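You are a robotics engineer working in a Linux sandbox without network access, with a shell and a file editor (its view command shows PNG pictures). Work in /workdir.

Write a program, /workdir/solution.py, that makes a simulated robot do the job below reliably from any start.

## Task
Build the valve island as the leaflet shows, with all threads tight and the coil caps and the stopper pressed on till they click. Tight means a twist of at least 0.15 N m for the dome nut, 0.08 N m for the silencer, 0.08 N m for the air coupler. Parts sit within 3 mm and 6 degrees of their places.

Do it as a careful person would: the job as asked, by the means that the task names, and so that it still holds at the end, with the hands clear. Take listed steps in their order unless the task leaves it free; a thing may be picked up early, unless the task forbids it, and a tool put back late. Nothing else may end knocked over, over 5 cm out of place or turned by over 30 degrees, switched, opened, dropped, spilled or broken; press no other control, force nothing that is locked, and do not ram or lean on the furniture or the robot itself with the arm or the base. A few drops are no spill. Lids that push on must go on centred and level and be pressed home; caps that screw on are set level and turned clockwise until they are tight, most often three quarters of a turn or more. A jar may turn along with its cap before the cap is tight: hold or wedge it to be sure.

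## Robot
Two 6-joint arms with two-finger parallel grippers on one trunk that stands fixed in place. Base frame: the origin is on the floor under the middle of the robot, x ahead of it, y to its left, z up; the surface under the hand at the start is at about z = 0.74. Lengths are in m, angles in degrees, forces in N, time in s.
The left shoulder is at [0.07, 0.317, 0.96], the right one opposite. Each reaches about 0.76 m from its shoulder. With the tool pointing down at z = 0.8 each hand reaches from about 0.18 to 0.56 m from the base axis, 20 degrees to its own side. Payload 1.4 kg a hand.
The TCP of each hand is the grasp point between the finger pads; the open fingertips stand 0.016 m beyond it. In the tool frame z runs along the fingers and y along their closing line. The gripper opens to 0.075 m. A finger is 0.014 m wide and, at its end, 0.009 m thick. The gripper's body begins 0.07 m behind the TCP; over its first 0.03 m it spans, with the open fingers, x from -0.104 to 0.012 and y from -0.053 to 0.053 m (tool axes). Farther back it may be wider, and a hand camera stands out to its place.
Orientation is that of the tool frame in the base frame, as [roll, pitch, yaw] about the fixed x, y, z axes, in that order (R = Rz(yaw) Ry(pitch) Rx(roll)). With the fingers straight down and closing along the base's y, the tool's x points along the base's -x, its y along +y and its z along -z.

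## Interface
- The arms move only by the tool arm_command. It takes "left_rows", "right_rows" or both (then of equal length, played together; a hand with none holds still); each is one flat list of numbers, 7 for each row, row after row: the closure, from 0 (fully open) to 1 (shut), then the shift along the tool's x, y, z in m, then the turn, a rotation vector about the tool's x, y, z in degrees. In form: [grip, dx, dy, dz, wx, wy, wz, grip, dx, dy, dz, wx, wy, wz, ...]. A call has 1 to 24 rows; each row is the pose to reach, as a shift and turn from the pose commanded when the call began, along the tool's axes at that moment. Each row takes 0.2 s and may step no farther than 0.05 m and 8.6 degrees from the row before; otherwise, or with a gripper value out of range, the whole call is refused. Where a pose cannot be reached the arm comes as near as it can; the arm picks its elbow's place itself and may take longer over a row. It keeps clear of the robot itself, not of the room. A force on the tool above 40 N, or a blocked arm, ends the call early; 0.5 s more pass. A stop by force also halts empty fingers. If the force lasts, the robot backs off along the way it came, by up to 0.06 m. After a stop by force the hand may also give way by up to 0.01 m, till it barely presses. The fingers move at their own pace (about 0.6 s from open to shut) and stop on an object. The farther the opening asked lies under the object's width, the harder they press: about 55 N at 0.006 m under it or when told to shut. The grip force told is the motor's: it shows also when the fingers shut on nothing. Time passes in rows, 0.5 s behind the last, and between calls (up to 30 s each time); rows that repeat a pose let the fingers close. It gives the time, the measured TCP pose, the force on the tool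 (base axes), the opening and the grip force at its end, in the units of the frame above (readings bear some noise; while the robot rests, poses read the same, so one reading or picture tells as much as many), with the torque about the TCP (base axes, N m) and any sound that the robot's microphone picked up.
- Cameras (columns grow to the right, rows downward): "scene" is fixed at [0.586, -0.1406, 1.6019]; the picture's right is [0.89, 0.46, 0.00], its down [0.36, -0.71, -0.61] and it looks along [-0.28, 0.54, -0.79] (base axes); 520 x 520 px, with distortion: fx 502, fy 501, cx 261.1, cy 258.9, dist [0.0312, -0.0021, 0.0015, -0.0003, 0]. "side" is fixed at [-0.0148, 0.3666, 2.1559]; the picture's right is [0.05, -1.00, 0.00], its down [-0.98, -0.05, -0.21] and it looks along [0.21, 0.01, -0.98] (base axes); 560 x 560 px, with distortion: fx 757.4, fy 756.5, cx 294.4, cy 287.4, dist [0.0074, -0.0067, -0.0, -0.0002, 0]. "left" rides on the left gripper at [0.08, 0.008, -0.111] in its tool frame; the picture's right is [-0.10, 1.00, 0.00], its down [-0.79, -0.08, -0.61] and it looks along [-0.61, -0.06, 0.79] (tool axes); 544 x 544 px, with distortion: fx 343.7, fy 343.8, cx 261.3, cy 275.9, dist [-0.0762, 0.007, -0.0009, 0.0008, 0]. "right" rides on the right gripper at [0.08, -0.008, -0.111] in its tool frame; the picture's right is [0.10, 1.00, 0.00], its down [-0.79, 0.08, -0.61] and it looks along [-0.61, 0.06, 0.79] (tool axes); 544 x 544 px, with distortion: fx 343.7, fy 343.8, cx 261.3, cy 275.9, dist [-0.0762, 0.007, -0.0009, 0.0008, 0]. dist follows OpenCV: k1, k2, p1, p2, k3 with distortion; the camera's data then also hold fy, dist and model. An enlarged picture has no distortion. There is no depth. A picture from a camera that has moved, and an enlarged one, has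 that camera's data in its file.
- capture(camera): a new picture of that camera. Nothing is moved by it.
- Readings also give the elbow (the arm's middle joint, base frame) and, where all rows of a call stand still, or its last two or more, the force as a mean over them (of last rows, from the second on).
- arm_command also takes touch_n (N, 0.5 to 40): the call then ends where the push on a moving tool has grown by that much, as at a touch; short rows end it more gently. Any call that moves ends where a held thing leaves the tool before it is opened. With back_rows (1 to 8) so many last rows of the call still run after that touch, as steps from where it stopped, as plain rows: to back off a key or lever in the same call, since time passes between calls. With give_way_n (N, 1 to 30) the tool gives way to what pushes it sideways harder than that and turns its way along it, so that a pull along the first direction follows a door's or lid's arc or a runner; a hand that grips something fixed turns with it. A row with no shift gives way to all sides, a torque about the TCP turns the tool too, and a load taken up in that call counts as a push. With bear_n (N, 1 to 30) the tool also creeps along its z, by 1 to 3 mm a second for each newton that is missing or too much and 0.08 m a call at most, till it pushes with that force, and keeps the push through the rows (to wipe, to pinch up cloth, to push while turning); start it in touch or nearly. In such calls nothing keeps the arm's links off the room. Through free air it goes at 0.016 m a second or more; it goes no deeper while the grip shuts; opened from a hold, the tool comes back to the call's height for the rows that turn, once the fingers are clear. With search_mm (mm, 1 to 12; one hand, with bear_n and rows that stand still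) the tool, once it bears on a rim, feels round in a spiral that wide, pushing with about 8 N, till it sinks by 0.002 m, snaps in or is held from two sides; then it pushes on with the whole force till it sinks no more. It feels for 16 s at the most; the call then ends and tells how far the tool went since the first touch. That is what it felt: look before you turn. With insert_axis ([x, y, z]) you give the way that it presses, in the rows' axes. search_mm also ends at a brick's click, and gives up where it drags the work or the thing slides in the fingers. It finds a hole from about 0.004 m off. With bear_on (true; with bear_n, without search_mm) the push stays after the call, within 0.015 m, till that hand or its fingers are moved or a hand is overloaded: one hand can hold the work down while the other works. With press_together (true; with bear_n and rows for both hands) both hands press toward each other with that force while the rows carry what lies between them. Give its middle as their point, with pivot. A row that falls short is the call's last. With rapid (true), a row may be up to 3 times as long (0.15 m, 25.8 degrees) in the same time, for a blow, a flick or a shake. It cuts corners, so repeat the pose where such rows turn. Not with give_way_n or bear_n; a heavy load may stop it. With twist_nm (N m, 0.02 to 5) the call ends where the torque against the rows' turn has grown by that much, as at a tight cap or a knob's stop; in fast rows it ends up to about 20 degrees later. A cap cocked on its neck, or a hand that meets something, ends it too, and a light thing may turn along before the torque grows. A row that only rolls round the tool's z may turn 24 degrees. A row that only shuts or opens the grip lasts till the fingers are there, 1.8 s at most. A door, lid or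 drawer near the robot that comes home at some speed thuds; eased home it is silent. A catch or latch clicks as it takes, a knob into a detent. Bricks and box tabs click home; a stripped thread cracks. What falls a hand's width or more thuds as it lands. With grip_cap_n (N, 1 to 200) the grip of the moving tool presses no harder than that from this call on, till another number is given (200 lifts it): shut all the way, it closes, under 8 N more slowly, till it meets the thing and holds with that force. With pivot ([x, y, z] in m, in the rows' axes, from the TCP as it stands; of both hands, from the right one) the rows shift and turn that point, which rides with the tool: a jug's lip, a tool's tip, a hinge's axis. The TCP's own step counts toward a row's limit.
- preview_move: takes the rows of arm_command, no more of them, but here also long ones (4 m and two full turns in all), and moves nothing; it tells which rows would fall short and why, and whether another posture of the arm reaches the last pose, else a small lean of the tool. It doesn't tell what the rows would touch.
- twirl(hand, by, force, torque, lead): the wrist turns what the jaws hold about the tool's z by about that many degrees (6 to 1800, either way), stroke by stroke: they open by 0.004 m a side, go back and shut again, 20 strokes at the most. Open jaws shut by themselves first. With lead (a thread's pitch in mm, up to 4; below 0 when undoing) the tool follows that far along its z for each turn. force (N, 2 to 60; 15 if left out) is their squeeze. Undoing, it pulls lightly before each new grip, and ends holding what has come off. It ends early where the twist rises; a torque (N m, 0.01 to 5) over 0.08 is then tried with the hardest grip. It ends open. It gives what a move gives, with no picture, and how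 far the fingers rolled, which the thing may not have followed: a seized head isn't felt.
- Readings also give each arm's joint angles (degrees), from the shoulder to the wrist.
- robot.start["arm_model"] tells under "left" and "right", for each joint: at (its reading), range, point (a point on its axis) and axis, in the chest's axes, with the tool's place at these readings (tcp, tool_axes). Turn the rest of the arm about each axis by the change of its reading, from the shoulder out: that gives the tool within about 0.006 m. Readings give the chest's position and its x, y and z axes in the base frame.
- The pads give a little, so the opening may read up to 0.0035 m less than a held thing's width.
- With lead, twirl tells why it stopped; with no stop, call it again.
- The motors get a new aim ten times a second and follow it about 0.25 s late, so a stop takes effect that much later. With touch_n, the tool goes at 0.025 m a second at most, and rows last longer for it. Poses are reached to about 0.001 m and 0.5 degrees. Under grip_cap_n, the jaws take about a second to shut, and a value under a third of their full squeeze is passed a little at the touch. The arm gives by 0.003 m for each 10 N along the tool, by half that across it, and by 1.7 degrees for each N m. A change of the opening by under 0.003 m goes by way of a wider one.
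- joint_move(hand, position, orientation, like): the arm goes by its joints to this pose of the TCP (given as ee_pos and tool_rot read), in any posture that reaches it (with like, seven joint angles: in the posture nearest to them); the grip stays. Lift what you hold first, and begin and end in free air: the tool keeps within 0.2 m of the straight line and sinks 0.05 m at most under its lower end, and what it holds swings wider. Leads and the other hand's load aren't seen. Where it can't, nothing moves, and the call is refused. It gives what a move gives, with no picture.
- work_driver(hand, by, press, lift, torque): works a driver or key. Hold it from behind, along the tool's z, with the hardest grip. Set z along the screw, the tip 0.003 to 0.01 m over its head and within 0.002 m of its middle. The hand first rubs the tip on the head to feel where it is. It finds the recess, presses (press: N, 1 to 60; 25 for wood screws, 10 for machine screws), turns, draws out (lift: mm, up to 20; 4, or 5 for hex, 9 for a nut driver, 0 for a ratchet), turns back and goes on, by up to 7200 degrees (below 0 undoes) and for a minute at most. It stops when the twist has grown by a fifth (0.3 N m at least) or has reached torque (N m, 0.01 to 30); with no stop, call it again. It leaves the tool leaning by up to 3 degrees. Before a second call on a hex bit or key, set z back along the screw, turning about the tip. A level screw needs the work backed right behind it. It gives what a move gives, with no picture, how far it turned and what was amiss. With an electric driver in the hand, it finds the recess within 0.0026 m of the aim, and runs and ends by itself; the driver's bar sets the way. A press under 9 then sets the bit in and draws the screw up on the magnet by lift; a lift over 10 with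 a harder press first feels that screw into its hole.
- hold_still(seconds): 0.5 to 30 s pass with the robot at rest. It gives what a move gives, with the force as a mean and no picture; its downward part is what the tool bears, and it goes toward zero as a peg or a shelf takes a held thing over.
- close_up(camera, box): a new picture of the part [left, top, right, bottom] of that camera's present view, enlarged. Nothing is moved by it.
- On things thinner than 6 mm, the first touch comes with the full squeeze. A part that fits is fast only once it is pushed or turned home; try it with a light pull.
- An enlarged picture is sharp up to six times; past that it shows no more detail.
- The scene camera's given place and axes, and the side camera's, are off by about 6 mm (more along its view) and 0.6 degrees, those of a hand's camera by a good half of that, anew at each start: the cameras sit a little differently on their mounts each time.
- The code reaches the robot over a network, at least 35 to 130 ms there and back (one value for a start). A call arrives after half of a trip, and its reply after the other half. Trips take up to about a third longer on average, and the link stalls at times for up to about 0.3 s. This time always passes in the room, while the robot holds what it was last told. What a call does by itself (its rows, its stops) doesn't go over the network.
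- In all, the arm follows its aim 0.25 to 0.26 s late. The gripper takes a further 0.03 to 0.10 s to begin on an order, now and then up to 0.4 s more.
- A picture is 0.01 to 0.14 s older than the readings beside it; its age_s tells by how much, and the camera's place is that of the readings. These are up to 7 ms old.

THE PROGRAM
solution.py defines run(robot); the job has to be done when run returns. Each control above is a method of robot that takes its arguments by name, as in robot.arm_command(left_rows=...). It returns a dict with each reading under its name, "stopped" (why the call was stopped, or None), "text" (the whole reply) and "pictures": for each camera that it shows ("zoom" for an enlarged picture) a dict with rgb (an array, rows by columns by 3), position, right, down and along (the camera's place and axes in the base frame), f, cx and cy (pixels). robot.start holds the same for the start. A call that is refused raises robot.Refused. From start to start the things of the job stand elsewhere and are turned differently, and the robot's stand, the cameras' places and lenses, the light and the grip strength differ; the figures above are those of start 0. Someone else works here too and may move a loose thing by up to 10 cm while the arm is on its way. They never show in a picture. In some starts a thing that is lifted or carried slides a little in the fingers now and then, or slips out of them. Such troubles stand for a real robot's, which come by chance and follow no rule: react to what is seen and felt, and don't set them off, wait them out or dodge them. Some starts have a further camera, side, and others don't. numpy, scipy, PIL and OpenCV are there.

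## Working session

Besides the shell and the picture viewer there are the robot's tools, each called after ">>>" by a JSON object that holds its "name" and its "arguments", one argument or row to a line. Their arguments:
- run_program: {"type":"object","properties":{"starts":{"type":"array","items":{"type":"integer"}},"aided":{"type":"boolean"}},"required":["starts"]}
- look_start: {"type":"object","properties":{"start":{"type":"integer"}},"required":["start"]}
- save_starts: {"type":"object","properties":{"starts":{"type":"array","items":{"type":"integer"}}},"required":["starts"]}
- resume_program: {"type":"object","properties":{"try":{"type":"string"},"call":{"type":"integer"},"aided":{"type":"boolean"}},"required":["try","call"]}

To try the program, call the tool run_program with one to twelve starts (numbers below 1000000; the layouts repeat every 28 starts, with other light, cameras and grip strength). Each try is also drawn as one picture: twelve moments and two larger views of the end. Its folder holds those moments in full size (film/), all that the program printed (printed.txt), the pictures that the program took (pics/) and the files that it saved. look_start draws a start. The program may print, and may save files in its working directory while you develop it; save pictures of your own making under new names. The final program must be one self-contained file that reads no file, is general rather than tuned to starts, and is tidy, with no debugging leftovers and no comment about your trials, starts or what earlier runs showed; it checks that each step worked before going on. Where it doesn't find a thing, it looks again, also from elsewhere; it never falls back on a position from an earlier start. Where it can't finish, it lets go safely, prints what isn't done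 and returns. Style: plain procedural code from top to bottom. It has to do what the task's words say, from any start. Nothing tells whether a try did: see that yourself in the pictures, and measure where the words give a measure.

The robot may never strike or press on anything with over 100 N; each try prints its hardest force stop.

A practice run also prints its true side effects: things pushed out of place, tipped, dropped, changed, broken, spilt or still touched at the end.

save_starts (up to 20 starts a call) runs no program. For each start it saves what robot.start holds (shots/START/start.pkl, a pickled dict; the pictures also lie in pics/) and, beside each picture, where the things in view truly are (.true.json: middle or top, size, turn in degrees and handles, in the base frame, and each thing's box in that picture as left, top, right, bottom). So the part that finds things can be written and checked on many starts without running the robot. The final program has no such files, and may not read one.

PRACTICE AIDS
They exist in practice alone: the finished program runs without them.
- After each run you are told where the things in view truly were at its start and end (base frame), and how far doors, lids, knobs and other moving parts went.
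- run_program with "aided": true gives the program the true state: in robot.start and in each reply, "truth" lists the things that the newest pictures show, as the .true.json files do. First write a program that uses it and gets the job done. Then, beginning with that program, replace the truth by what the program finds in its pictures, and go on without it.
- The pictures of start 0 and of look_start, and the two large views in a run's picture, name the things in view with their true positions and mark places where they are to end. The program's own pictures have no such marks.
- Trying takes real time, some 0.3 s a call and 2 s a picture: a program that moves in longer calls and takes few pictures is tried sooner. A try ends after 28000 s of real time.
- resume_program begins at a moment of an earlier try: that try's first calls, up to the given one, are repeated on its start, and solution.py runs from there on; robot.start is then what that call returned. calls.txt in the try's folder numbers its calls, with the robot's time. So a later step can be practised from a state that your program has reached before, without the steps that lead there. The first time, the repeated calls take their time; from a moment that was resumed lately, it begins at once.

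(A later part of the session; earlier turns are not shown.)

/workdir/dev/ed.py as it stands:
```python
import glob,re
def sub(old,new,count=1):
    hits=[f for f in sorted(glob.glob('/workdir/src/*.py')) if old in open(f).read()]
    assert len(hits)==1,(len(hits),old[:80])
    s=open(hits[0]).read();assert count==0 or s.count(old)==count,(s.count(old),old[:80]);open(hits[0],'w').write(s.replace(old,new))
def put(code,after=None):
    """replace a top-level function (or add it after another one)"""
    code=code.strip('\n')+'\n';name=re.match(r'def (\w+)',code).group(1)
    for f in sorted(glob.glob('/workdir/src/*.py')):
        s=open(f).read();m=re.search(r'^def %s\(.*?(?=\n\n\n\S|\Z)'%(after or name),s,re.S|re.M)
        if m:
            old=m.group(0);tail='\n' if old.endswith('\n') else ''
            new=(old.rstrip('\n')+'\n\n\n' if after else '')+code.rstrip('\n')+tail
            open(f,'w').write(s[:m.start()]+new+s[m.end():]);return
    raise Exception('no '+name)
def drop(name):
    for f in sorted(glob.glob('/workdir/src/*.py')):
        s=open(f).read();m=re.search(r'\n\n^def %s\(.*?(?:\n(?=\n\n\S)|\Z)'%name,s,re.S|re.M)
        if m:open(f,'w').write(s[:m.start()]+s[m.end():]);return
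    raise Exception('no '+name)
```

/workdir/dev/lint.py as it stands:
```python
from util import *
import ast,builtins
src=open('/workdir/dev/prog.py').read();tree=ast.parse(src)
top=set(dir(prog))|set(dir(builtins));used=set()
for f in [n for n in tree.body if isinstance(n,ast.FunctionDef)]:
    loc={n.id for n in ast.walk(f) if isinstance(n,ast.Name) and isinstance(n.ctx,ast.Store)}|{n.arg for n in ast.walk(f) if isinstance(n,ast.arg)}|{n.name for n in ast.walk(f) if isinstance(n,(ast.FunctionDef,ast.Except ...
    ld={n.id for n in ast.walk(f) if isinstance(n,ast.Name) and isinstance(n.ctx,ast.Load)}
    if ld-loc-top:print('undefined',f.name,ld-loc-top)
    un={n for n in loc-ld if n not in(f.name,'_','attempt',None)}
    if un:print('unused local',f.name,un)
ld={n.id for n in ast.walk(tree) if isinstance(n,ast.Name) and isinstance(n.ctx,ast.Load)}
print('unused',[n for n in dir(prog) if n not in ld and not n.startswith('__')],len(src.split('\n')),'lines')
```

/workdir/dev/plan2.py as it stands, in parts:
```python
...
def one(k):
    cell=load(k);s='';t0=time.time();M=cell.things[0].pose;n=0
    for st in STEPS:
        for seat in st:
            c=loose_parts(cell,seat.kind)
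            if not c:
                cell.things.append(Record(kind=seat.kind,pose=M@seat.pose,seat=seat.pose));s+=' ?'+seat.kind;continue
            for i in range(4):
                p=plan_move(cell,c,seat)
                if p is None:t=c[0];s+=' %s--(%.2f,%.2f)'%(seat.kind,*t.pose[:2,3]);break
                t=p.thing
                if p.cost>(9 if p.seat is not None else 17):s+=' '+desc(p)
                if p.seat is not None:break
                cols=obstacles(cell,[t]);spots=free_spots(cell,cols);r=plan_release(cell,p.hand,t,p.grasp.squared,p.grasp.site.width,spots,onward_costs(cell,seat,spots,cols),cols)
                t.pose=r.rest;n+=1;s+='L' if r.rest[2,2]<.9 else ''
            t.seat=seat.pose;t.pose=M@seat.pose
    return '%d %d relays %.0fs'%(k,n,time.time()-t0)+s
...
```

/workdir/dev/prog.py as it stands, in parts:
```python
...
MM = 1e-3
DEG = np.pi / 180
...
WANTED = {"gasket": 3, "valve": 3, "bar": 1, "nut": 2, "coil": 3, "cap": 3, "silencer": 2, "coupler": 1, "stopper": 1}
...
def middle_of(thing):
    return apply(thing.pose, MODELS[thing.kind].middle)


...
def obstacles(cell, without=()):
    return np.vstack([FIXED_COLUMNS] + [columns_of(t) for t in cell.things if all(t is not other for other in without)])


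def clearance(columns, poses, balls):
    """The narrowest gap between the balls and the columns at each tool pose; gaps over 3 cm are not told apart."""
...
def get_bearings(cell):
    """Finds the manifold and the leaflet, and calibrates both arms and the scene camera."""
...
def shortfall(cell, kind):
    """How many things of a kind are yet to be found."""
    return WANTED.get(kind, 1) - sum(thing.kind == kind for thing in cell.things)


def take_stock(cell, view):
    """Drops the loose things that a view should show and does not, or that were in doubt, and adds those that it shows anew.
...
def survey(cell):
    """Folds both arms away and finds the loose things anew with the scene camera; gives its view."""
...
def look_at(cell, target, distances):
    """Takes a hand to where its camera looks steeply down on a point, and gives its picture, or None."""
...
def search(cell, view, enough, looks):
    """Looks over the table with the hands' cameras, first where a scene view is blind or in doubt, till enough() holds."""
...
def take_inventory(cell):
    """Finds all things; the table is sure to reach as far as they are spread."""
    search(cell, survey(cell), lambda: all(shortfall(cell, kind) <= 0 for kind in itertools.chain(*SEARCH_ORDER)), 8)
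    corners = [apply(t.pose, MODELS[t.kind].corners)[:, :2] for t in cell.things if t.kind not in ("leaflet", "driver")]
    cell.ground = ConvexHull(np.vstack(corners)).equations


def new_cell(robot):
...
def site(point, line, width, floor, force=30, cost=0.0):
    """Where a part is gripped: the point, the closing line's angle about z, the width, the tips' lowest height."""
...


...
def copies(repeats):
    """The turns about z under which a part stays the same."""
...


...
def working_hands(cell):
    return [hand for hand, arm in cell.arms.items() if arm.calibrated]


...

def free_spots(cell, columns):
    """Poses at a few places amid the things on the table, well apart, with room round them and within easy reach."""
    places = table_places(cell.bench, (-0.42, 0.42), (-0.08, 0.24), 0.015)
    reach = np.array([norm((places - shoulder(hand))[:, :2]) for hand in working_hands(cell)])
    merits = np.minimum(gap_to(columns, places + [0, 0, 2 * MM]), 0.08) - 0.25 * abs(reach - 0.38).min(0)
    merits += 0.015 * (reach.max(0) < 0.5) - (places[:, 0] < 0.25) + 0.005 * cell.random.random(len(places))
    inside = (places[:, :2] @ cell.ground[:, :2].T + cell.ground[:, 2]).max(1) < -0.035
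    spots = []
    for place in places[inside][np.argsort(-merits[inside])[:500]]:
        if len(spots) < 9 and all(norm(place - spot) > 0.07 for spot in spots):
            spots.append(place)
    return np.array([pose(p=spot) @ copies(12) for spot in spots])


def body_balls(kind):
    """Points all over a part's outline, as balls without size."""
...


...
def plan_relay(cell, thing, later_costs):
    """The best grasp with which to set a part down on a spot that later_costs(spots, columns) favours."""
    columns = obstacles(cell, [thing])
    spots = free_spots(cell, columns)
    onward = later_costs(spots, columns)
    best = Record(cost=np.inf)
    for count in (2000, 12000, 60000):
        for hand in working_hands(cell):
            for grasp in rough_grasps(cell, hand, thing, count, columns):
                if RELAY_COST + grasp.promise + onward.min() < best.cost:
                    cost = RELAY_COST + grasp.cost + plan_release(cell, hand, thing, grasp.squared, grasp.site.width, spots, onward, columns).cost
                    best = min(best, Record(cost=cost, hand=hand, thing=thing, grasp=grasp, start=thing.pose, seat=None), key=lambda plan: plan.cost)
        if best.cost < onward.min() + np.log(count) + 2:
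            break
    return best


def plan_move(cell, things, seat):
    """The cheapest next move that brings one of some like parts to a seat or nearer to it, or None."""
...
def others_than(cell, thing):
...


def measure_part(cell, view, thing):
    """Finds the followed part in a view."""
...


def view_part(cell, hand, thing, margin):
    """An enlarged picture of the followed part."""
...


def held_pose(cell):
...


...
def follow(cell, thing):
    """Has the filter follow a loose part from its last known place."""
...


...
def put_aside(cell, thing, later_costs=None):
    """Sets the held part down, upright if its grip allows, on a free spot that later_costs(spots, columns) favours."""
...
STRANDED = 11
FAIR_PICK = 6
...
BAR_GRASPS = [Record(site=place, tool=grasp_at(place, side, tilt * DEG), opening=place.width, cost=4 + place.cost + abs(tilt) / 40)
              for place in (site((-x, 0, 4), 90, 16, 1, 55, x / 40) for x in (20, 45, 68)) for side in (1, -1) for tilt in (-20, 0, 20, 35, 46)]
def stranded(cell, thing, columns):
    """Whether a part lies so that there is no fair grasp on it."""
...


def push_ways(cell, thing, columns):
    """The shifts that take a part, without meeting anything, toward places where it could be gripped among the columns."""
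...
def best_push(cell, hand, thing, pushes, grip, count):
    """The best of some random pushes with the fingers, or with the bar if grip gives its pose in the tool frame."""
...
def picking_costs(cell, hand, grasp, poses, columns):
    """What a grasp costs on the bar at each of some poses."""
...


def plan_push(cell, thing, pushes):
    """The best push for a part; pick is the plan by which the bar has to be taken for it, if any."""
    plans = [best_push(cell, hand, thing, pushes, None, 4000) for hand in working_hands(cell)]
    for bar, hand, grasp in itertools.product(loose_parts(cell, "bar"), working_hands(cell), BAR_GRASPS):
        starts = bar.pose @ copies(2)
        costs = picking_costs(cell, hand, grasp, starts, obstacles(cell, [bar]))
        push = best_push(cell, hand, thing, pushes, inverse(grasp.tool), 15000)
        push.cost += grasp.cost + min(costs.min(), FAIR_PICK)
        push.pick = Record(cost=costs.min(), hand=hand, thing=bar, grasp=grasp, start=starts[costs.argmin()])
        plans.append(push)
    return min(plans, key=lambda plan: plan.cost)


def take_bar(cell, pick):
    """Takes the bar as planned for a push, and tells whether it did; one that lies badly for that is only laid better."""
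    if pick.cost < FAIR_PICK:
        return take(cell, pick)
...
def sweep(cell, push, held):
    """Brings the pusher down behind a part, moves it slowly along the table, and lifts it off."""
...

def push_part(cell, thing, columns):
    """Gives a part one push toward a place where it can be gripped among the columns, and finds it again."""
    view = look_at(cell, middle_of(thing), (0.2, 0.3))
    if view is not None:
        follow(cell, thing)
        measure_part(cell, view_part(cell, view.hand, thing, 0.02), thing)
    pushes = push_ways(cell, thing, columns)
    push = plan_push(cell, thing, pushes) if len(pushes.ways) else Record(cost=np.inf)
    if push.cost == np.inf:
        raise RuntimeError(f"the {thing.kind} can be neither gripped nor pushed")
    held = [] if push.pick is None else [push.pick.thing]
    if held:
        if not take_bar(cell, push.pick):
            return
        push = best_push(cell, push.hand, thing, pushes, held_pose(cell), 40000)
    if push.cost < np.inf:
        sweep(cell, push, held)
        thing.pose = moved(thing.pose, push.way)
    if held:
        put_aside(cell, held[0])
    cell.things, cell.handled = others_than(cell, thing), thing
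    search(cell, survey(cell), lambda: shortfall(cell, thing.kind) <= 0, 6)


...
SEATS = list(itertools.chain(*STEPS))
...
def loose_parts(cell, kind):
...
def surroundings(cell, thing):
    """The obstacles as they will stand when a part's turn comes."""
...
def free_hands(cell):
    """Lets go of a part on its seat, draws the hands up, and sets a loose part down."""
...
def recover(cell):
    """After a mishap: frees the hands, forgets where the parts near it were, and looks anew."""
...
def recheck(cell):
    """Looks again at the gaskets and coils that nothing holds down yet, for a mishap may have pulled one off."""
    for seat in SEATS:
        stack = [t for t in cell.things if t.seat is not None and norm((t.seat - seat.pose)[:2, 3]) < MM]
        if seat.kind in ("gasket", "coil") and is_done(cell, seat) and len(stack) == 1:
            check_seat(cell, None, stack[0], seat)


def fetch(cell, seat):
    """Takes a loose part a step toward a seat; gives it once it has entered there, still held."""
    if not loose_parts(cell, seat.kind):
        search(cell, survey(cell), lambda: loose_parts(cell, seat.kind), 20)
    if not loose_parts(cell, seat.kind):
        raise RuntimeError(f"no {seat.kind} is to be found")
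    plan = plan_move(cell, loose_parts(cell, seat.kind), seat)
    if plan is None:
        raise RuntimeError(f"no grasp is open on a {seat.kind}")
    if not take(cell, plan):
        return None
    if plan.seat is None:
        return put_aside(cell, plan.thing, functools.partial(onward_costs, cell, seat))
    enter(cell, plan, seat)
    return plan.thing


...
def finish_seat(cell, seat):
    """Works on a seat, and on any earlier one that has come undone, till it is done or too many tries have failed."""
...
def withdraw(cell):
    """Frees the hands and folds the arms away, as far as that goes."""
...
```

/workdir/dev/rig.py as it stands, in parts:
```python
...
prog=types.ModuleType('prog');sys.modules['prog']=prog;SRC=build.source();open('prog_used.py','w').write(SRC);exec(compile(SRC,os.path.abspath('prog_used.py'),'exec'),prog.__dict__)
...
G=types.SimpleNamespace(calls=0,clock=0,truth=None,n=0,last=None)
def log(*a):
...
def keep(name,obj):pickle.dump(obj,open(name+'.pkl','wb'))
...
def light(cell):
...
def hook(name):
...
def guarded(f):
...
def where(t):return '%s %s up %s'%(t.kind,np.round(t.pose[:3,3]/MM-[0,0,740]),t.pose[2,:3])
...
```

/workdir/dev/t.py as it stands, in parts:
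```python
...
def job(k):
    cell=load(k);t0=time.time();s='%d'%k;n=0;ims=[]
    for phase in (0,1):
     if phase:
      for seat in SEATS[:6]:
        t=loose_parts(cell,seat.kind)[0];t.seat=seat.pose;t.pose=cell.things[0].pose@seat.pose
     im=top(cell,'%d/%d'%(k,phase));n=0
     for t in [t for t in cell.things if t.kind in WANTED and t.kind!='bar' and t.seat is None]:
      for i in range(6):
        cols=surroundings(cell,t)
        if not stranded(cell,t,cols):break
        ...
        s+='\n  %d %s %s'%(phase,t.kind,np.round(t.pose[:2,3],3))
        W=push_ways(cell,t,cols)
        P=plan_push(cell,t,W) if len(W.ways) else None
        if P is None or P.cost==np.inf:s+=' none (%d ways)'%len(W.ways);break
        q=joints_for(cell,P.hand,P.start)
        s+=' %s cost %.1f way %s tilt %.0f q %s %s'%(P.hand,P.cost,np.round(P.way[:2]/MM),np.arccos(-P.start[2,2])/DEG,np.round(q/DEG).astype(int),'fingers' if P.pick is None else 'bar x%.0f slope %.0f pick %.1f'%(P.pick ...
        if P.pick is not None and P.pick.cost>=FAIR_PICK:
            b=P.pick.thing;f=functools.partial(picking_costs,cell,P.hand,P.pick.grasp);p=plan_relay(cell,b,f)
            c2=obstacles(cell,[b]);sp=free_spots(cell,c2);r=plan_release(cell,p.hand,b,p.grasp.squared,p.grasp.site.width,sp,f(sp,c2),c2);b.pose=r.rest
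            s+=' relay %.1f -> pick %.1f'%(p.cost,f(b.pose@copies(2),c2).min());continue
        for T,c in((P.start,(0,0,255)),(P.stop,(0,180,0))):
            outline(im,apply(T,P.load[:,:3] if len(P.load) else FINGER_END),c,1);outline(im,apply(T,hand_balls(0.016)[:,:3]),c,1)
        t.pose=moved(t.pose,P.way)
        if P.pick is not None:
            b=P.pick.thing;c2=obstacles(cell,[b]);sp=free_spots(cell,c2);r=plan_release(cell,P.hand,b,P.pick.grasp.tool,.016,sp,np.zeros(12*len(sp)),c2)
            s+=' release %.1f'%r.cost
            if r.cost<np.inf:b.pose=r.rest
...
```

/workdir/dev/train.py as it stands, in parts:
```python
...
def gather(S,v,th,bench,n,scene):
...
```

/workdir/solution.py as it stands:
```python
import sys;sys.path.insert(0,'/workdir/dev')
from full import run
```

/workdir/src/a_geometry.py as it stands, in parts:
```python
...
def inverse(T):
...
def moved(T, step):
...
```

View /workdir/dev/top.png

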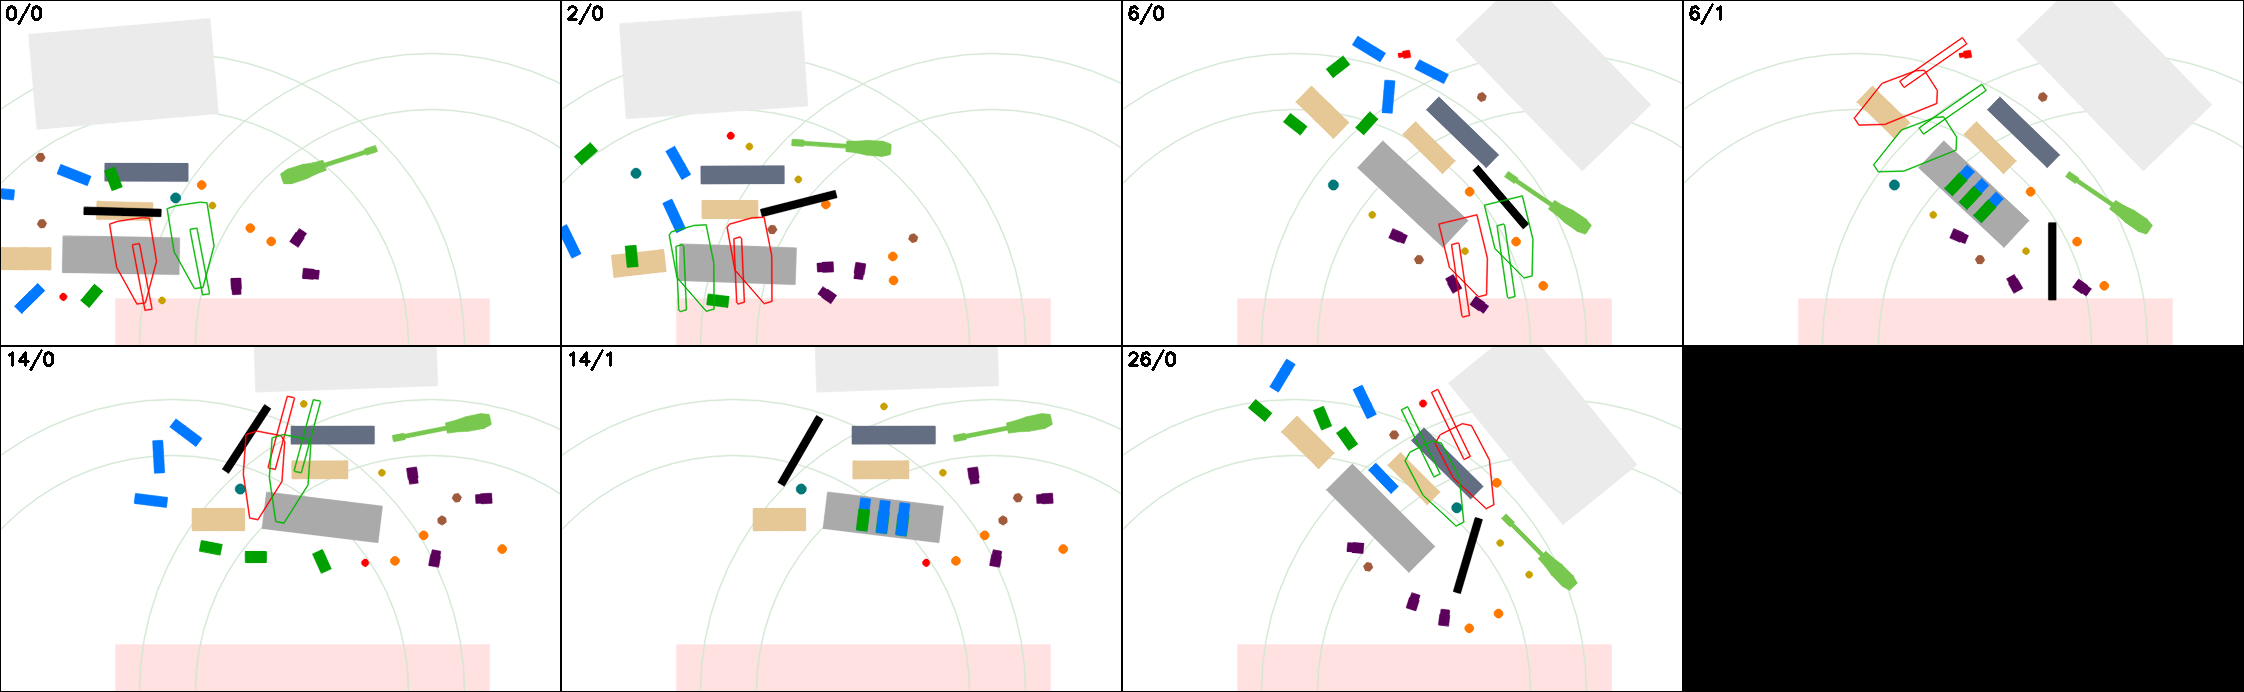

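```bash
cd /workdir; cat > dev/e.py <<'E'
from ed import *
sub('''def free_spots(cell, columns):
    """Poses at a few places amid the things on the table, well apart, with room round them and within easy reach."""
''','''def free_spots(cell, kind, columns):
    """Poses at some places amid the things on the table, well apart, with room round them and within easy reach."""
    count, tried = (24, 1500) if kind == "bar" else (9, 500)
''')
sub('[np.argsort(-merits[inside])[:500]]','[np.argsort(-merits[inside])[:tried]]')
sub('len(spots) < 9 and','len(spots) < count and')
sub('''    columns = obstacles(cell, [thing])
    spots = free_spots(cell, columns)''','''    columns = obstacles(cell, [thing])
    spots = free_spots(cell, thing.kind, columns)''')
sub('spots = free_spots(cell, columns)','spots = free_spots(cell, thing.kind, columns)')
put('''def plan_push(cell, thing, pushes):
    """The best push for a part; pick is the plan by which the bar has to be taken for it, if any."""
    plans = [best_push(cell, hand, thing, pushes, None, 4000) for hand in working_hands(cell)]
    for bar in loose_parts(cell, "bar"):
        columns, starts = obstacles(cell, [bar]), bar.pose @ copies(2)
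        spots = free_spots(cell, "bar", columns).reshape(-1, 4, 4)
        spots = spots[clearance(columns, spots, body_balls("bar")) > 12 * MM]
        for hand, grasp in itertools.product(working_hands(cell), BAR_GRASPS):
            costs = picking_costs(cell, hand, grasp, np.vstack([starts, spots]), columns) + FAIR_PICK * (np.arange(len(spots) + 2) > 1)
            if costs.min() < 2 * FAIR_PICK:
                push = best_push(cell, hand, thing, pushes, inverse(grasp.tool), 15000)
                push.cost += grasp.cost + costs.min()
                push.pick = Record(cost=costs[:2].min(), hand=hand, thing=bar, grasp=grasp, start=starts[costs[:2].argmin()])
                plans.append(push)
    return min(plans, key=lambda plan: plan.cost)
''')
put('''def push_part(cell, thing, columns):
    """Pushes a part once toward a place where it can be gripped among the columns, and finds it again; gives False if no push is open."""
    pushes = push_ways(cell, thing, columns)
    push = plan_push(cell, thing, pushes) if len(pushes.ways) and thing.kind != "bar" else Record(cost=np.inf)
    if push.cost == np.inf:
        return False
    if not look_closer(cell, thing):
        return True
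    pushes, held = push_ways(cell, thing, columns), [] if push.pick is None else [push.pick.thing]
    if not len(pushes.ways) or held and not take_bar(cell, push.pick):
        return True
    push = best_push(cell, push.hand, thing, pushes, held_pose(cell) if held else None, 60000)
    if push.cost < np.inf:
        sweep(cell, push, held)
        thing.pose = moved(thing.pose, push.way)
    if held:
        put_aside(cell, held[0])
    cell.things, cell.handled = others_than(cell, thing), thing
    search(cell, survey(cell), lambda: shortfall(cell, thing.kind) <= 0, 6)
    return True
''')
put('''def look_closer(cell, thing):
    """Measures a loose part with a hand's camera; one that is not there is struck off, and False is given."""
    view = look_at(cell, middle_of(thing), (0.2, 0.3))
    if view is None:
        return True
    follow(cell, thing)
    if not measure_part(cell, view_part(cell, view.hand, thing, 0.02), thing):
        take_stock(cell, view)
    return any(thing is other for other in cell.things)
''','sweep')
sub('''    plan = plan_move(cell, loose_parts(cell, seat.kind), seat)
    if plan is None:
''','''    plan = plan_move(cell, loose_parts(cell, seat.kind), seat)
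    if plan is None or plan.cost > 2 * STRANDED:
        thing = loose_parts(cell, seat.kind)[0] if plan is None else plan.thing
        if stranded(cell, thing, obstacles(cell, [thing])) and push_part(cell, thing, obstacles(cell, [thing])):
            return None
    if plan is None:
''')
put('''def gather(cell, kinds):
    """While the bar is at hand, pushes up those parts of some kinds that no grasp will suit when their turn comes."""
    left_alone, upset = [], False
    cell.tried = []
    for attempt in range(10):
        try:
            if upset:
                recover(cell)
            upset = False
            parts = [t for kind in kinds for t in loose_parts(cell, kind) if all(t is not other for other in left_alone)]
            thing = next((t for t in parts if stranded(cell, t, surroundings(cell, t))), None)
            if thing is None:
                return
            if not push_part(cell, thing, surroundings(cell, thing)):
                left_alone.append(thing)
        except (RuntimeError, cell.robot.Refused) as mishap:
            print(f"pushing: {mishap}")
            upset = True
''','recheck')
E
cd dev; python e.py; python lint.py; cd ..; sed -i 's/free_spots(cell,c2)/free_spots(cell,"bar",c2)/g' dev/t.py; sed -i 's/free_spots(cell,cols)/free_spots(cell,t.kind,cols)/' dev/plan2.py; sed -i 's/for phase in (0,1)/for phase in (1,)/' dev/t.py;  time OMP_NUM_THREADS=1 python dev/t.py 14 0 6 26; cat dev/full.py dev/rig.py
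```

```text
unused ['gather', 'run'] 3037 lines
14
  1 nut [ 0.73 -0.  ] left cost 31.5 way [ -8. -29.] tilt 31 q [-18  64  49  37 -11   1] bar x-68 slope 16 pick 0.6 release 0.9
  1 nut [ 0.72 -0.03] left cost 28.1 way [ -4. -30.] tilt 40 q [-11  71  43  33 -26 -58] bar x-68 slope 8 pick 0.0 release 0.8 42s
0
  1 nut [0.17 0.33] left cost 19.5 way [  16. -119.] tilt 19 q [ -2  -4 143  29  14  -2] bar x-68 slope 31 pick 3.2 release 1.2 87s
6
  1 stopper [0.73 0.06] right cost 16.7 way [-73.  95.] tilt 36 q [26 70 41 33 -8 14] bar x-68 slope 13 pick 1.1 release 2.7
  1 coil [ 0.16 -0.12] right cost 15.5 way [  27. -101.] tilt 9 q [ 49  16 123  34  -6 -40] bar x-45 slope 29 pick 0.8 release 0.5 101s
26
  1 stopper [0.73 0.  ] right cost 32.5 way [-15.  26.] tilt 39 q [14 62 61 22 18 13] bar x-68 slope 8 pick 30.0 relay 7.7 -> pick 0.1
  1 stopper [0.73 0.  ] left cost 28.3 way [-15. -26.] tilt 31 q [-24  64  50  35   3  10] bar x-68 slope 15 pick 1.1 release 1.1 66s
from rig import *
run=guarded(prog.run)
# development wrapper: logs calls, keeps pictures with their cameras, saves checkpoints
import os;os.environ['OMP_NUM_THREADS']=os.environ['OPENBLAS_NUM_THREADS']='1'
import sys,time,pickle,json,traceback,copy
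sys.path.insert(0,'/workdir/dev')
import numpy as np,cv2,types
cv2.setNumThreads(1)
import build
prog=types.ModuleType('prog');sys.modules['prog']=prog;SRC=build.source();open('prog_used.py','w').write(SRC);exec(compile(SRC,os.path.abspath('prog_used.py'),'exec'),prog.__dict__)
from prog import *
np.set_printoptions(precision=2,suppress=True,linewidth=200)
LOG=open('log.txt','w');T0=time.time()
G=types.SimpleNamespace(calls=0,clock=0,truth=None,n=0,last=None)
def log(*a):
    print('[%d %.0f/%.0f/%.0f]'%(G.calls,G.clock,time.time()-T0,time.process_time()),*a,file=LOG);LOG.flush()
class Proxy:
    def __init__(s,r):s.r=r;s.start=r.start;s.Refused=r.Refused;G.truth=r.start.get('truth');s.f=open('texts.txt','w')
    def __getattr__(s,n):
        f=getattr(s.r,n)
        def call(**k):
            try:r=f(**k)
            finally:G.calls+=1
            G.clock=r.get('clock',G.clock);G.truth=r.get('truth') or G.truth;G.last=r
            print(G.calls,n,{a:(len(b)//7 if 'rows' in a and isinstance(b,list) else b) for a,b in k.items()},'\n',r['text'] if n not in('capture','close_up') else '',file=s.f);s.f.flush()
            if r.get('stopped'):log('  STOP',n,r['stopped'])
            if 'heard:' in r['text']:log('  HEARD',r['text'].partition('heard:')[2].partition('\n')[0])
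            return r
        return call
def keep(name,obj):pickle.dump(obj,open(name+'.pkl','wb'))
def snap(cell):
    c=copy.copy(cell);c.robot=None;return c
def pack(v):
    u=copy.copy(v);u.rgb=cv2.imencode('.jpg',v.rgb,[1,97,cv2.IMWRITE_JPEG_SAMPLING_FACTOR,cv2.IMWRITE_JPEG_SAMPLING_FACTOR_444])[1];u.hidden=cv2.imencode('.png',v.hidden)[1];return u
def light(cell):
    c=snap(cell);c.work=None;c.lenses={k:Record(**{**vars(l),'rgb':np.zeros((len(l.rgb),1,3),np.uint8),'hidden':np.zeros((len(l.rgb),1),np.uint8)}) for k,l in c.lenses.items()};return c
def hook(name):
    def deco(w):
        f=getattr(prog,name);g=lambda *a,**k:w(f,*a,**k);setattr(prog,name,g);globals()[name]=g;return g
    return deco
DRIVES=open('drives.pkl','wb');os.makedirs('m',exist_ok=True)
NAME={id(m):k for k,m in MODELS.items()}
@hook('fit_edges')
def _(f,*a,**k):
    r=f(*a,**k)
    if r is not None and (getattr(G,'fit',None) is None or r.quality>G.fit.quality):G.fit=r
    return r
@hook('learn_fit')
def _(f,*a,**k):
    G.strain=f(*a,**k);return G.strain
@hook('measure')
def _(f,cell,view,shape,place,*a,**k):
    G.n+=1;G.fit=None;G.strain=-1;name='work' if shape is cell.work else NAME.get(id(shape),'fingers');before=inverse(camera_pose(cell,view.hand))@place(cell.x)
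    keep('m/%03d'%G.n,dict(cell=light(cell),view=pack(view),name=name,others=a[0] if a else k.get('others',()),call=G.calls))
    r=f(cell,view,shape,place,*a,**k);after=inverse(camera_pose(cell,view.hand))@place(cell.x);d=unshift(inverse(before)@after)
    im=view.rgb[:,:,::-1].copy();im[view.hidden>0]=im[view.hidden>0]*.8+[40,0,0]
    if G.fit is not None:
        for p in project(view,apply(G.fit.pose,G.fit.edges.points)):cv2.circle(im,tuple(int(round(x*16)) for x in p),12,(0,0,255) if r is None else (255,0,255),-1,cv2.LINE_AA,4)
    cv2.imwrite('m/%03d_%s.jpg'%(G.n,name),im)
    log('  measure',G.n,name,'OK' if r else 'FAIL','q %.2f sup %d strain %.1f'%((G.fit.quality,G.fit.support,G.strain) if G.fit else (0,0,0)),'moved',d[:3]/MM,d[3:]/DEG)
    return r
@hook('drive')
def _(f,cell,hand,rows,*a,**k):
    arm=cell.arms[hand];b=dict(hand=hand,q0=arm.q,aim0=arm.aim,lag0=arm.lag.copy(),lean0=arm.lean,t0=cell.clock,rows=[(r.q,r.push) for r in rows],opt=k,load=len(arm.load))
    r=f(cell,hand,rows,*a,**k);pickle.dump(dict(b,q1=arm.q,aim1=arm.aim,lag1=arm.lag.copy(),t1=cell.clock,extra=cell.extra,F=arm.force),DRIVES);DRIVES.flush();e=(forward(hand,arm.q)-forward(hand,rows[-1].q))[:3,3]
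    log('  drive',hand,len(rows),k or '','err',e/MM,'dq',(arm.q-rows[-1].q)/DEG,'F',arm.force,'Mz %.2f'%arm.moment[2],'w %.1f'%(arm.width/MM),'z %.1f'%((tool_pose(cell,hand)[2,3]-TABLE)/MM),'T' if cell.extra>SETTLING_TIME else '');return r
def guarded(f):
    def run(robot):
        try:f(Proxy(robot))
        except Exception:log(traceback.format_exc());print(traceback.format_exc()[-600:])
        import resource;log('end rss',resource.getrusage(0).ru_maxrss//1024)
    return run
def checkpoint(name,cell,**k):
    keep('ck_'+name,dict(cell=snap(cell),calls=G.calls,**k));log('CHECKPOINT',name,G.calls)
def restore(robot,path):
    d=pickle.load(open('/workdir/runs/'+path+'.pkl','rb'));d['cell'].robot=robot;d['cell'].clock=robot.start['clock']-time.process_time();G.calls=d['calls'];return Record(**d)
def brief(cell,plan):
    e=seat_error(cell,plan.seat);arm=cell.arms[plan.hand]
    return 'off %s %s F %s M %s w %.1f'%(e[:3]/MM,e[3:]/DEG,arm.force,arm.moment,arm.width/MM)
def pl(p):return 'plan %s %s cost %.1f w %.0f tilt %.0f %s'%(p.thing.kind,p.hand,p.cost,p.grasp.site.width/MM,np.arccos(-(p.start@p.grasp.tool)[2,2])/DEG,'relay askew %.0f'%(norm(unshift(inverse(p.grasp.tool)@p.grasp.squared)[3:])/DEG) if p.seat is None else '') if p else 'no plan'

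START=int(os.getcwd().split('start')[-1]) if 'start' in os.getcwd() else 0
def where(t):return '%s %s up %s'%(t.kind,np.round(t.pose[:3,3]/MM-[0,0,740]),t.pose[2,:3])
@hook('plan_move')
def _(f,cell,*a,**k):
    p=f(cell,*a,**k);log(pl(p),where(p.thing) if p else '');return p
@hook('work_on')
def _(f,cell,seat):
    log('WORK',seat.kind,seat.pose[:2,3]/MM);G.seat=seat
    try:return f(cell,seat)
    except Exception as e:
        log('MISHAP',repr(e),'in',[x.name for x in traceback.extract_tb(e.__traceback__) if x.name not in('_','<lambda>')][1:]);keep('mishap%d'%G.calls,light(cell));raise
@hook('enter')
def _(f,cell,plan,*a):
    G.plan=plan;G.looks=0;r=f(cell,plan,*a);log('ENTERED',plan.thing.kind,'tries',G.looks//2,brief(cell,plan));return r
@hook('look_at_seat')
def _(f,cell,*a,**k):
    r=f(cell,*a,**k);G.looks+=1;log('  seat',brief(cell,G.plan));return r
@hook('check_seat')
def _(f,cell,hand,thing,*a):
    seat=pose(thing.seat[:3,:3],a[0].pose[:3,3])
    try:return f(cell,hand,thing,*a)
    finally:e=seat_error(cell,seat);log('CHECK',thing.kind,e[:3]/MM,e[3:]/DEG,'manifold',cell.x[MANIFOLD]/[MM,MM,DEG])
@hook('shut_on')
def _(f,cell,hand,thing,place,*a):
    o=cell.arms[hand].width;d=(inverse(tool_pose(cell,hand))@thing.pose)
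    try:return f(cell,hand,thing,place,*a)
    finally:log('  shut',thing.kind,'from %.1f to %.1f (%.1f)'%(o/MM,cell.arms[hand].width/MM,place.width/MM),'site in tool',apply(d,place.point)/MM)
@hook('take_stock')
def _(f,cell,view,*a):
    old=list(cell.things);G.stock=getattr(G,'stock',0)+1;keep('stock%02d'%G.stock,dict(cell=light(cell),view=pack(view)));r=f(cell,view,*a)
    gone=[t for t in old if all(t is not u for u in cell.things)];new=[t for t in cell.things if all(t is not u for u in old)]
    log('STOCK',G.stock,view.hand,'gone',[where(t) for t in gone],'new',[where(t) for t in new] if len(new)<9 else len(new),'missing',{k:n-sum(t.kind==k for t in cell.things) for k,n in WANTED.items() if n!=sum(t.kind==k for t in cell.things)});return r
@hook('plan_stroke')
def _(f,cell,*a):
    r=f(cell,*a);log(' stroke',r.hand,'angle %.0f tilt %.0f w %.0f'%(r.angle/DEG,np.arccos(-r.grip[2,2])/DEG,r.site.width/MM),'manifold',cell.x[MANIFOLD]/[MM,MM,DEG]);return r
@hook('turn_held')
def _(f,cell,hand,thing,*a,**k):
    T=tool_pose(cell,hand);r=f(cell,hand,thing,*a,**k);d=unshift(tool_pose(cell,hand)@inverse(T))[5];d=d if d<.5 else d-2*np.pi;thing.total=getattr(thing,'total',0)-d
    e=seat_error(cell,thing.seat);log(' turned %.0f total %.0f'%(-d/DEG,thing.total/DEG),'twist %.2f'%a[2],r,'off',e[:3]/MM,e[3:5]/DEG,'F',cell.arms[hand].force,'M',cell.arms[hand].moment,'w %.1f'%(cell.arms[hand].width/MM));return r
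@hook('start_thread')
def _(f,cell,hand,thing):
    G.pull=tool_pose(cell,hand)[2,3];return f(cell,hand,thing)
@hook('let_go')
def _(f,cell,hand,thing):
    if getattr(G,'pull',None):log(' PULL rose %.1f'%((tool_pose(cell,hand)[2,3]-G.pull)/MM),'F',cell.arms[hand].force);G.pull=None
    return f(cell,hand,thing)
@hook('plan_release')
def _(f,cell,hand,*a):
    r=f(cell,hand,*a)
    if cell.holder:log('release cost %.1f'%r.cost,*(() if r.cost==np.inf else (np.round(r.pose[:2,3]/MM),'lean %.0f up %.1f'%(np.arccos(min(r.pose[2,2],1))/DEG,r.rest[2,2]))))
    return r
@hook('recover')
def _(f,cell):
    log('RECOVER')
    try:return f(cell)
    except Exception as e:log('MISHAP',repr(e),'in',[x.name for x in traceback.extract_tb(e.__traceback__) if x.name not in('_','<lambda>')][1:]);raise
@hook('finish_seat')
def _(f,cell,seat):
    keep('ck%02d'%[s is seat for s in itertools.chain(*STEPS)].index(True),dict(cell=light(cell),calls=G.calls));r=f(cell,seat);log('DONE',seat.kind);return r
@hook('take_inventory')
def _(f,cell):
    f(cell);log('OPENED')
def resume(robot,run,n):
    d=pickle.load(open('/workdir/runs/%s/ck%02d.pkl'%(run,n),'rb'));cell=d['cell'];cell.robot=robot;cell.clock=robot.start['clock']-time.process_time();G.calls=d['calls'];remodel(cell);return cell
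real	2m37.110s
user	4m45.691s
sys	0m2.878s
```

```bash
cd /workdir; cat > dev/e.py <<'E'
from ed import *
put('''def gather(cell):
    """Pushes up the loose parts that no grasp will suit when their turn comes."""
    left_alone, upset = loose_parts(cell, "bar"), False
    cell.tried = []
    for attempt in range(10):
        try:
            if upset:
                recover(cell)
            upset = False
            parts = [t for kind in WANTED for t in loose_parts(cell, kind) if all(t is not other for other in left_alone)]
            thing = next((t for t in parts if stranded(cell, t, surroundings(cell, t))), None)
            if thing is None:
                return
            if not push_part(cell, thing, surroundings(cell, thing)):
                left_alone.append(thing)
        except (RuntimeError, cell.robot.Refused) as mishap:
            print(f"pushing: {mishap}")
            upset = True
    free_hands(cell)
''')
sub('''        for seat in SEATS:
            finish_seat(cell, seat)
''','''        for seat in SEATS:
            if seat.kind == "bar":
                gather(cell)
            finish_seat(cell, seat)
''')
E
cd dev; python e.py; python lint.py; cd ..
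cat >> dev/rig.py <<'E'
@hook('push_part')
def _(f,cell,thing,*a):
    log('WORK push',where(thing));keep('push%d'%G.calls,light(cell))
    try:r=f(cell,thing,*a);log('PUSHED',r,[where(t) for t in loose_parts(cell,thing.kind)]);return r
    except Exception as e:
        log('MISHAP',repr(e),'in',[x.name for x in traceback.extract_tb(e.__traceback__) if x.name not in('_','<lambda>')][1:]);keep('mishap%d'%G.calls,light(cell));raise
@hook('plan_push')
def _(f,cell,*a):
    P=f(cell,*a);log('plan push',P.hand,'cost %.1f'%P.cost,np.round(P.way/MM),'fingers' if P.pick is None else 'bar x%.0f pick %.1f'%(P.pick.grasp.site.point[0]/MM,P.pick.cost));return P
@hook('sweep')
def _(f,cell,P,held):
    log('SWEEP cost %.1f'%P.cost,np.round(P.way/MM),'tilt %.0f'%(np.arccos(-P.start[2,2])/DEG),'slope %.0f'%(-np.arcsin((P.start@held_pose(cell))[2,0])/DEG));return f(cell,P,held)
E
cat > dev/pushtest.py <<'E'
from rig import *
def main(robot):
    cell=prog.new_cell(robot)
    try:
        prog.get_bearings(cell);prog.take_inventory(cell);prog.gather(cell)
    except (RuntimeError,robot.Refused) as e:print('gave up',e)
    prog.withdraw(cell)
run=guarded(main)
E
printf "import sys;sys.path.insert(0,'/workdir/dev')\nfrom pushtest import run\n" > solution.py
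```

```text
unused ['run'] 3040 lines
```

>>> {"name": "run_program", "arguments": {
  "starts": [0,2,14,26]
}}

```text
start 0: the program ran to its end; ended at 250 s after 82 calls; force stops 0; side effects: vi gasket0 on the floor; vi base is still touched; picture: runs/031_start0/film.png
truly, at the start (base frame, m): valve manifold middle [0.27, 0.422, 0.776], turned -91.0 degrees; valve gasket middle [0.175, 0.49, 0.741], turned 51.0 degrees; air valve middle [0.455, 0.534, 0.764], turned 159.0 degrees; solenoid coil middle [0.199, 0.153, 0.753], turned 94.0 degrees; valve gasket middle [0.187, 0.718, 0.741], turned -87.0 degrees; air valve middle [0.412, 0.711, 0.764], turned -5.0 degrees; solenoid coil middle [0.229, -0.02, 0.753], turned 179.0 degrees; valve gasket middle [0.447, 0.442, 0.757], turned -69.0 degrees; air valve middle [0.168, 0.634, 0.764], turned -135.0 degrees; solenoid coil middle [0.314, 0.01, 0.753], turned -123.0 degrees; clamp bar middle [0.373, 0.415, 0.758], turned -91.0 degrees; coil cap middle [0.435, 0.236, 0.747], turned -56.0 degrees; coil cap middle [0.305, 0.073, 0.747], turned 100.0 degrees; coil cap middle [0.335, 0.122, 0.747], turned -54.0 degrees; dome nut middle [0.387, 0.211, 0.746], turned 150.0 degrees; silencer middle [0.496, 0.613, 0.759], turned 55.0 degrees
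truly, at the end (base frame, m): valve manifold middle [0.196, 0.363, 0.776], turned -68.0 degrees; valve gasket middle [0.098, 0.449, 0.001], turned -112.0 degrees; air valve middle [0.455, 0.534, 0.764], turned 159.0 degrees; solenoid coil middle [0.199, 0.153, 0.753], turned 94.0 degrees; valve gasket middle [0.187, 0.718, 0.741], turned -87.0 degrees; air valve middle [0.412, 0.711, 0.764], turned -5.0 degrees; solenoid coil middle [0.229, -0.02, 0.753], turned 179.0 degrees; valve gasket middle [0.447, 0.442, 0.757], turned -69.0 degrees; air valve middle [0.168, 0.634, 0.764], turned -135.0 degrees; solenoid coil middle [0.314, 0.01, 0.753], turned -123.0 degrees; clamp bar middle [0.24, 0.305, 0.768], turned -172.0 degrees; coil cap middle [0.435, 0.236, 0.747], turned -56.0 degrees; coil cap middle [0.305, 0.073, 0.747], turned 100.0 degrees; coil cap middle [0.335, 0.122, 0.747], turned -54.0 degrees; dome nut middle [0.387, 0.211, 0.746], turned 150.0 degrees; dome nut middle [0.158, 0.32, 0.746], turned -37.0 degrees
pushing: a pose was out of reach
pushing: stopped in row 7 (left hand): the held thing left the tool; the commanded pose is now the measured one
pushing: the left hand does not come to rest in free air

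start 2: the program ran to its end; ended at 339 s after 116 calls; force stops 0; side effects: none; picture: runs/031_start2/film.png
truly, at the start (base frame, m): valve manifold middle [0.249, 0.293, 0.776], turned -92.0 degrees; valve gasket middle [0.267, 0.54, 0.747], turned -85.0 degrees; air valve middle [0.301, 0.686, 0.764], turned -64.0 degrees; solenoid coil middle [0.242, 0.089, 0.753], turned 2.0 degrees; valve gasket middle [0.504, 0.646, 0.741], turned 41.0 degrees; air valve middle [0.483, 0.429, 0.764], turned 120.0 degrees; solenoid coil middle [0.234, 0.01, 0.753], turned 82.0 degrees; valve gasket middle [0.164, 0.339, 0.741], turned 173.0 degrees; air valve middle [0.36, 0.44, 0.764], turned 115.0 degrees; solenoid coil middle [0.178, 0.085, 0.753], turned -35.0 degrees; clamp bar middle [0.389, 0.15, 0.744], turned 104.0 degrees; coil cap middle [0.268, -0.067, 0.747], turned 4.0 degrees; coil cap middle [0.387, 0.087, 0.747], turned -32.0 degrees; coil cap middle [0.213, -0.068, 0.747], turned 132.0 degrees; dome nut middle [0.444, 0.151, 0.746], turned 160.0 degrees; dome nut middle [0.52, 0.264, 0.746], turned 19.0 degrees
truly, at the end (base frame, m): valve manifold middle [0.237, 0.33, 0.776], turned -89.0 degrees; valve gasket middle [0.267, 0.543, 0.747], turned -87.0 degrees; air valve middle [0.301, 0.686, 0.764], turned -64.0 degrees; solenoid coil middle [0.242, 0.089, 0.753], turned 2.0 degrees; valve gasket middle [0.504, 0.646, 0.741], turned 41.0 degrees; air valve middle [0.483, 0.429, 0.764], turned 120.0 degrees; solenoid coil middle [0.234, 0.01, 0.753], turned 82.0 degrees; valve gasket middle [0.167, 0.354, 0.741], turned 168.0 degrees; air valve middle [0.36, 0.44, 0.764], turned 115.0 degrees; solenoid coil middle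 [0.178, 0.085, 0.753], turned -35.0 degrees; clamp bar middle [0.311, 0.08, 0.744], turned 59.0 degrees; coil cap middle [0.268, -0.067, 0.747], turned 4.0 degrees; coil cap middle [0.376, 0.085, 0.747], turned -27.0 degrees; coil cap middle [0.213, -0.068, 0.747], turned 132.0 degrees; dome nut middle [0.444, 0.151, 0.746], turned 160.0 degrees; dome nut middle [0.52, 0.264, 0.746], turned 19.0 degrees
pushing: a pose was out of reach
pushing: a pose was out of reach
pushing: a pose was out of reach
pushing: a pose was out of reach
pushing: a pose was out of reach
pushing: a pose was out of reach
pushing: a pose was out of reach
pushing: a pose was out of reach
pushing: a pose was out of reach
gave up a pose was out of reach
withdrawing: a pose was out of reach

start 14: the program ran to its end; ended at 386 s after 154 calls; force stops 0; side effects: none; picture: runs/031_start14/film.png
truly, at the start (base frame, m): valve manifold middle [0.465, -0.046, 0.776], turned -97.0 degrees; valve gasket middle [0.363, -0.044, 0.741], turned -66.0 degrees; air valve middle [0.606, 0.336, 0.764], turned -87.0 degrees; solenoid coil middle [0.37, -0.308, 0.753], turned -101.0 degrees; valve gasket middle [0.395, 0.215, 0.741], turned 169.0 degrees; air valve middle [0.662, 0.272, 0.764], turned -37.0 degrees; solenoid coil middle [0.508, -0.42, 0.753], turned 3.0 degrees; valve gasket middle [0.373, 0.11, 0.741], turned 0.0 degrees; air valve middle [0.505, 0.355, 0.764], turned 173.0 degrees; solenoid coil middle [0.561, -0.256, 0.753], turned 98.0 degrees; clamp bar middle [0.647, 0.131, 0.744], turned 147.0 degrees; coil cap middle [0.423, -0.281, 0.747], turned 58.0 degrees; coil cap middle [0.391, -0.463, 0.747], turned 17.0 degrees; coil cap middle [0.364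, -0.214, 0.747], turned 43.0 degrees; dome nut middle [0.727, -0.002, 0.746], turned -66.0 degrees; dome nut middle [0.568, -0.184, 0.746], turned -105.0 degrees
truly, at the end (base frame, m): valve manifold middle [0.465, -0.046, 0.776], turned -97.0 degrees; valve gasket middle [0.363, -0.044, 0.741], turned -66.0 degrees; air valve middle [0.606, 0.336, 0.764], turned -87.0 degrees; solenoid coil middle [0.37, -0.308, 0.753], turned -101.0 degrees; valve gasket middle [0.395, 0.215, 0.741], turned 169.0 degrees; air valve middle [0.662, 0.272, 0.764], turned -37.0 degrees; solenoid coil middle [0.508, -0.42, 0.753], turned 3.0 degrees; valve gasket middle [0.373, 0.11, 0.741], turned 0.0 degrees; air valve middle [0.505, 0.355, 0.764], turned 173.0 degrees; solenoid coil middle [0.561, -0.256, 0.753], turned 98.0 degrees; clamp bar middle [0.51, 0.114, 0.744], turned 179.0 degrees; coil cap middle [0.423, -0.281, 0.747], turned 58.0 degrees; coil cap middle [0.391, -0.463, 0.747], turned 17.0 degrees; coil cap middle [0.364, -0.214, 0.747], turned 43.0 degrees; dome nut middle [0.72, -0.058, 0.746], turned -57.0 degrees; dome nut middle [0.568, -0.184, 0.746], turned -105.0 degrees

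start 26: the program ran to its end; ended at 242 s after 102 calls; force stops 0; side effects: none; picture: runs/031_start26/film.png
truly, at the start (base frame, m): valve manifold middle [0.463, 0.102, 0.776], turned -135.0 degrees; valve gasket middle [0.696, 0.237, 0.741], turned 112.0 degrees; air valve middle [0.733, 0.139, 0.764], turned 116.0 degrees; solenoid coil middle [0.269, 0.026, 0.753], turned -107.0 degrees; valve gasket middle [0.648, 0.18, 0.741], turned 125.0 degrees; air valve middle [0.795, 0.33, 0.764], turned -121.0 degrees; solenoid coil middle [0.394, 0.161, 0.753], turned -5.0 degrees; valve gasket middle [0.714, 0.382, 0.741], turned -40.0 degrees; air valve middle [0.556, 0.096, 0.764], turned -46.0 degrees; solenoid coil middle [0.232, -0.046, 0.753], turned -95.0 degrees; clamp bar middle [0.376, -0.1, 0.744], turned -17.0 degrees; coil cap middle [0.241, -0.171, 0.747], turned 119.0 degrees; coil cap middle [0.207, -0.103, 0.747], turned -24.0 degrees; coil cap middle [0.545, -0.167, 0.747], turned -20.0 degrees; dome nut middle [0.405, -0.176, 0.746], turned -53.0 degrees; dome nut middle [0.332, -0.243, 0.746], turned -50.0 degrees
truly, at the end (base frame, m): valve manifold middle [0.463, 0.102, 0.776], turned -135.0 degrees; valve gasket middle [0.696, 0.237, 0.741], turned 112.0 degrees; air valve middle [0.733, 0.139, 0.764], turned 116.0 degrees; solenoid coil middle [0.269, 0.026, 0.753], turned -107.0 degrees; valve gasket middle [0.648, 0.18, 0.741], turned 125.0 degrees; air valve middle [0.795, 0.33, 0.764], turned -121.0 degrees; solenoid coil middle [0.394, 0.161, 0.753], turned -5.0 degrees; valve gasket middle [0.714, 0.382, 0.741], turned -40.0 degrees; air valve middle [0.556, 0.096, 0.764], turned -46.0 degrees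; solenoid coil middle [0.232, -0.046, 0.753], turned -95.0 degrees; clamp bar middle [0.342, -0.166, 0.744], turned -119.0 degrees; coil cap middle [0.241, -0.171, 0.747], turned 119.0 degrees; coil cap middle [0.207, -0.103, 0.747], turned -24.0 degrees; coil cap middle [0.545, -0.167, 0.747], turned -20.0 degrees; dome nut middle [0.405, -0.176, 0.746], turned -53.0 degrees; dome nut middle [0.334, -0.244, 0.746], turned -50.0 degrees
```

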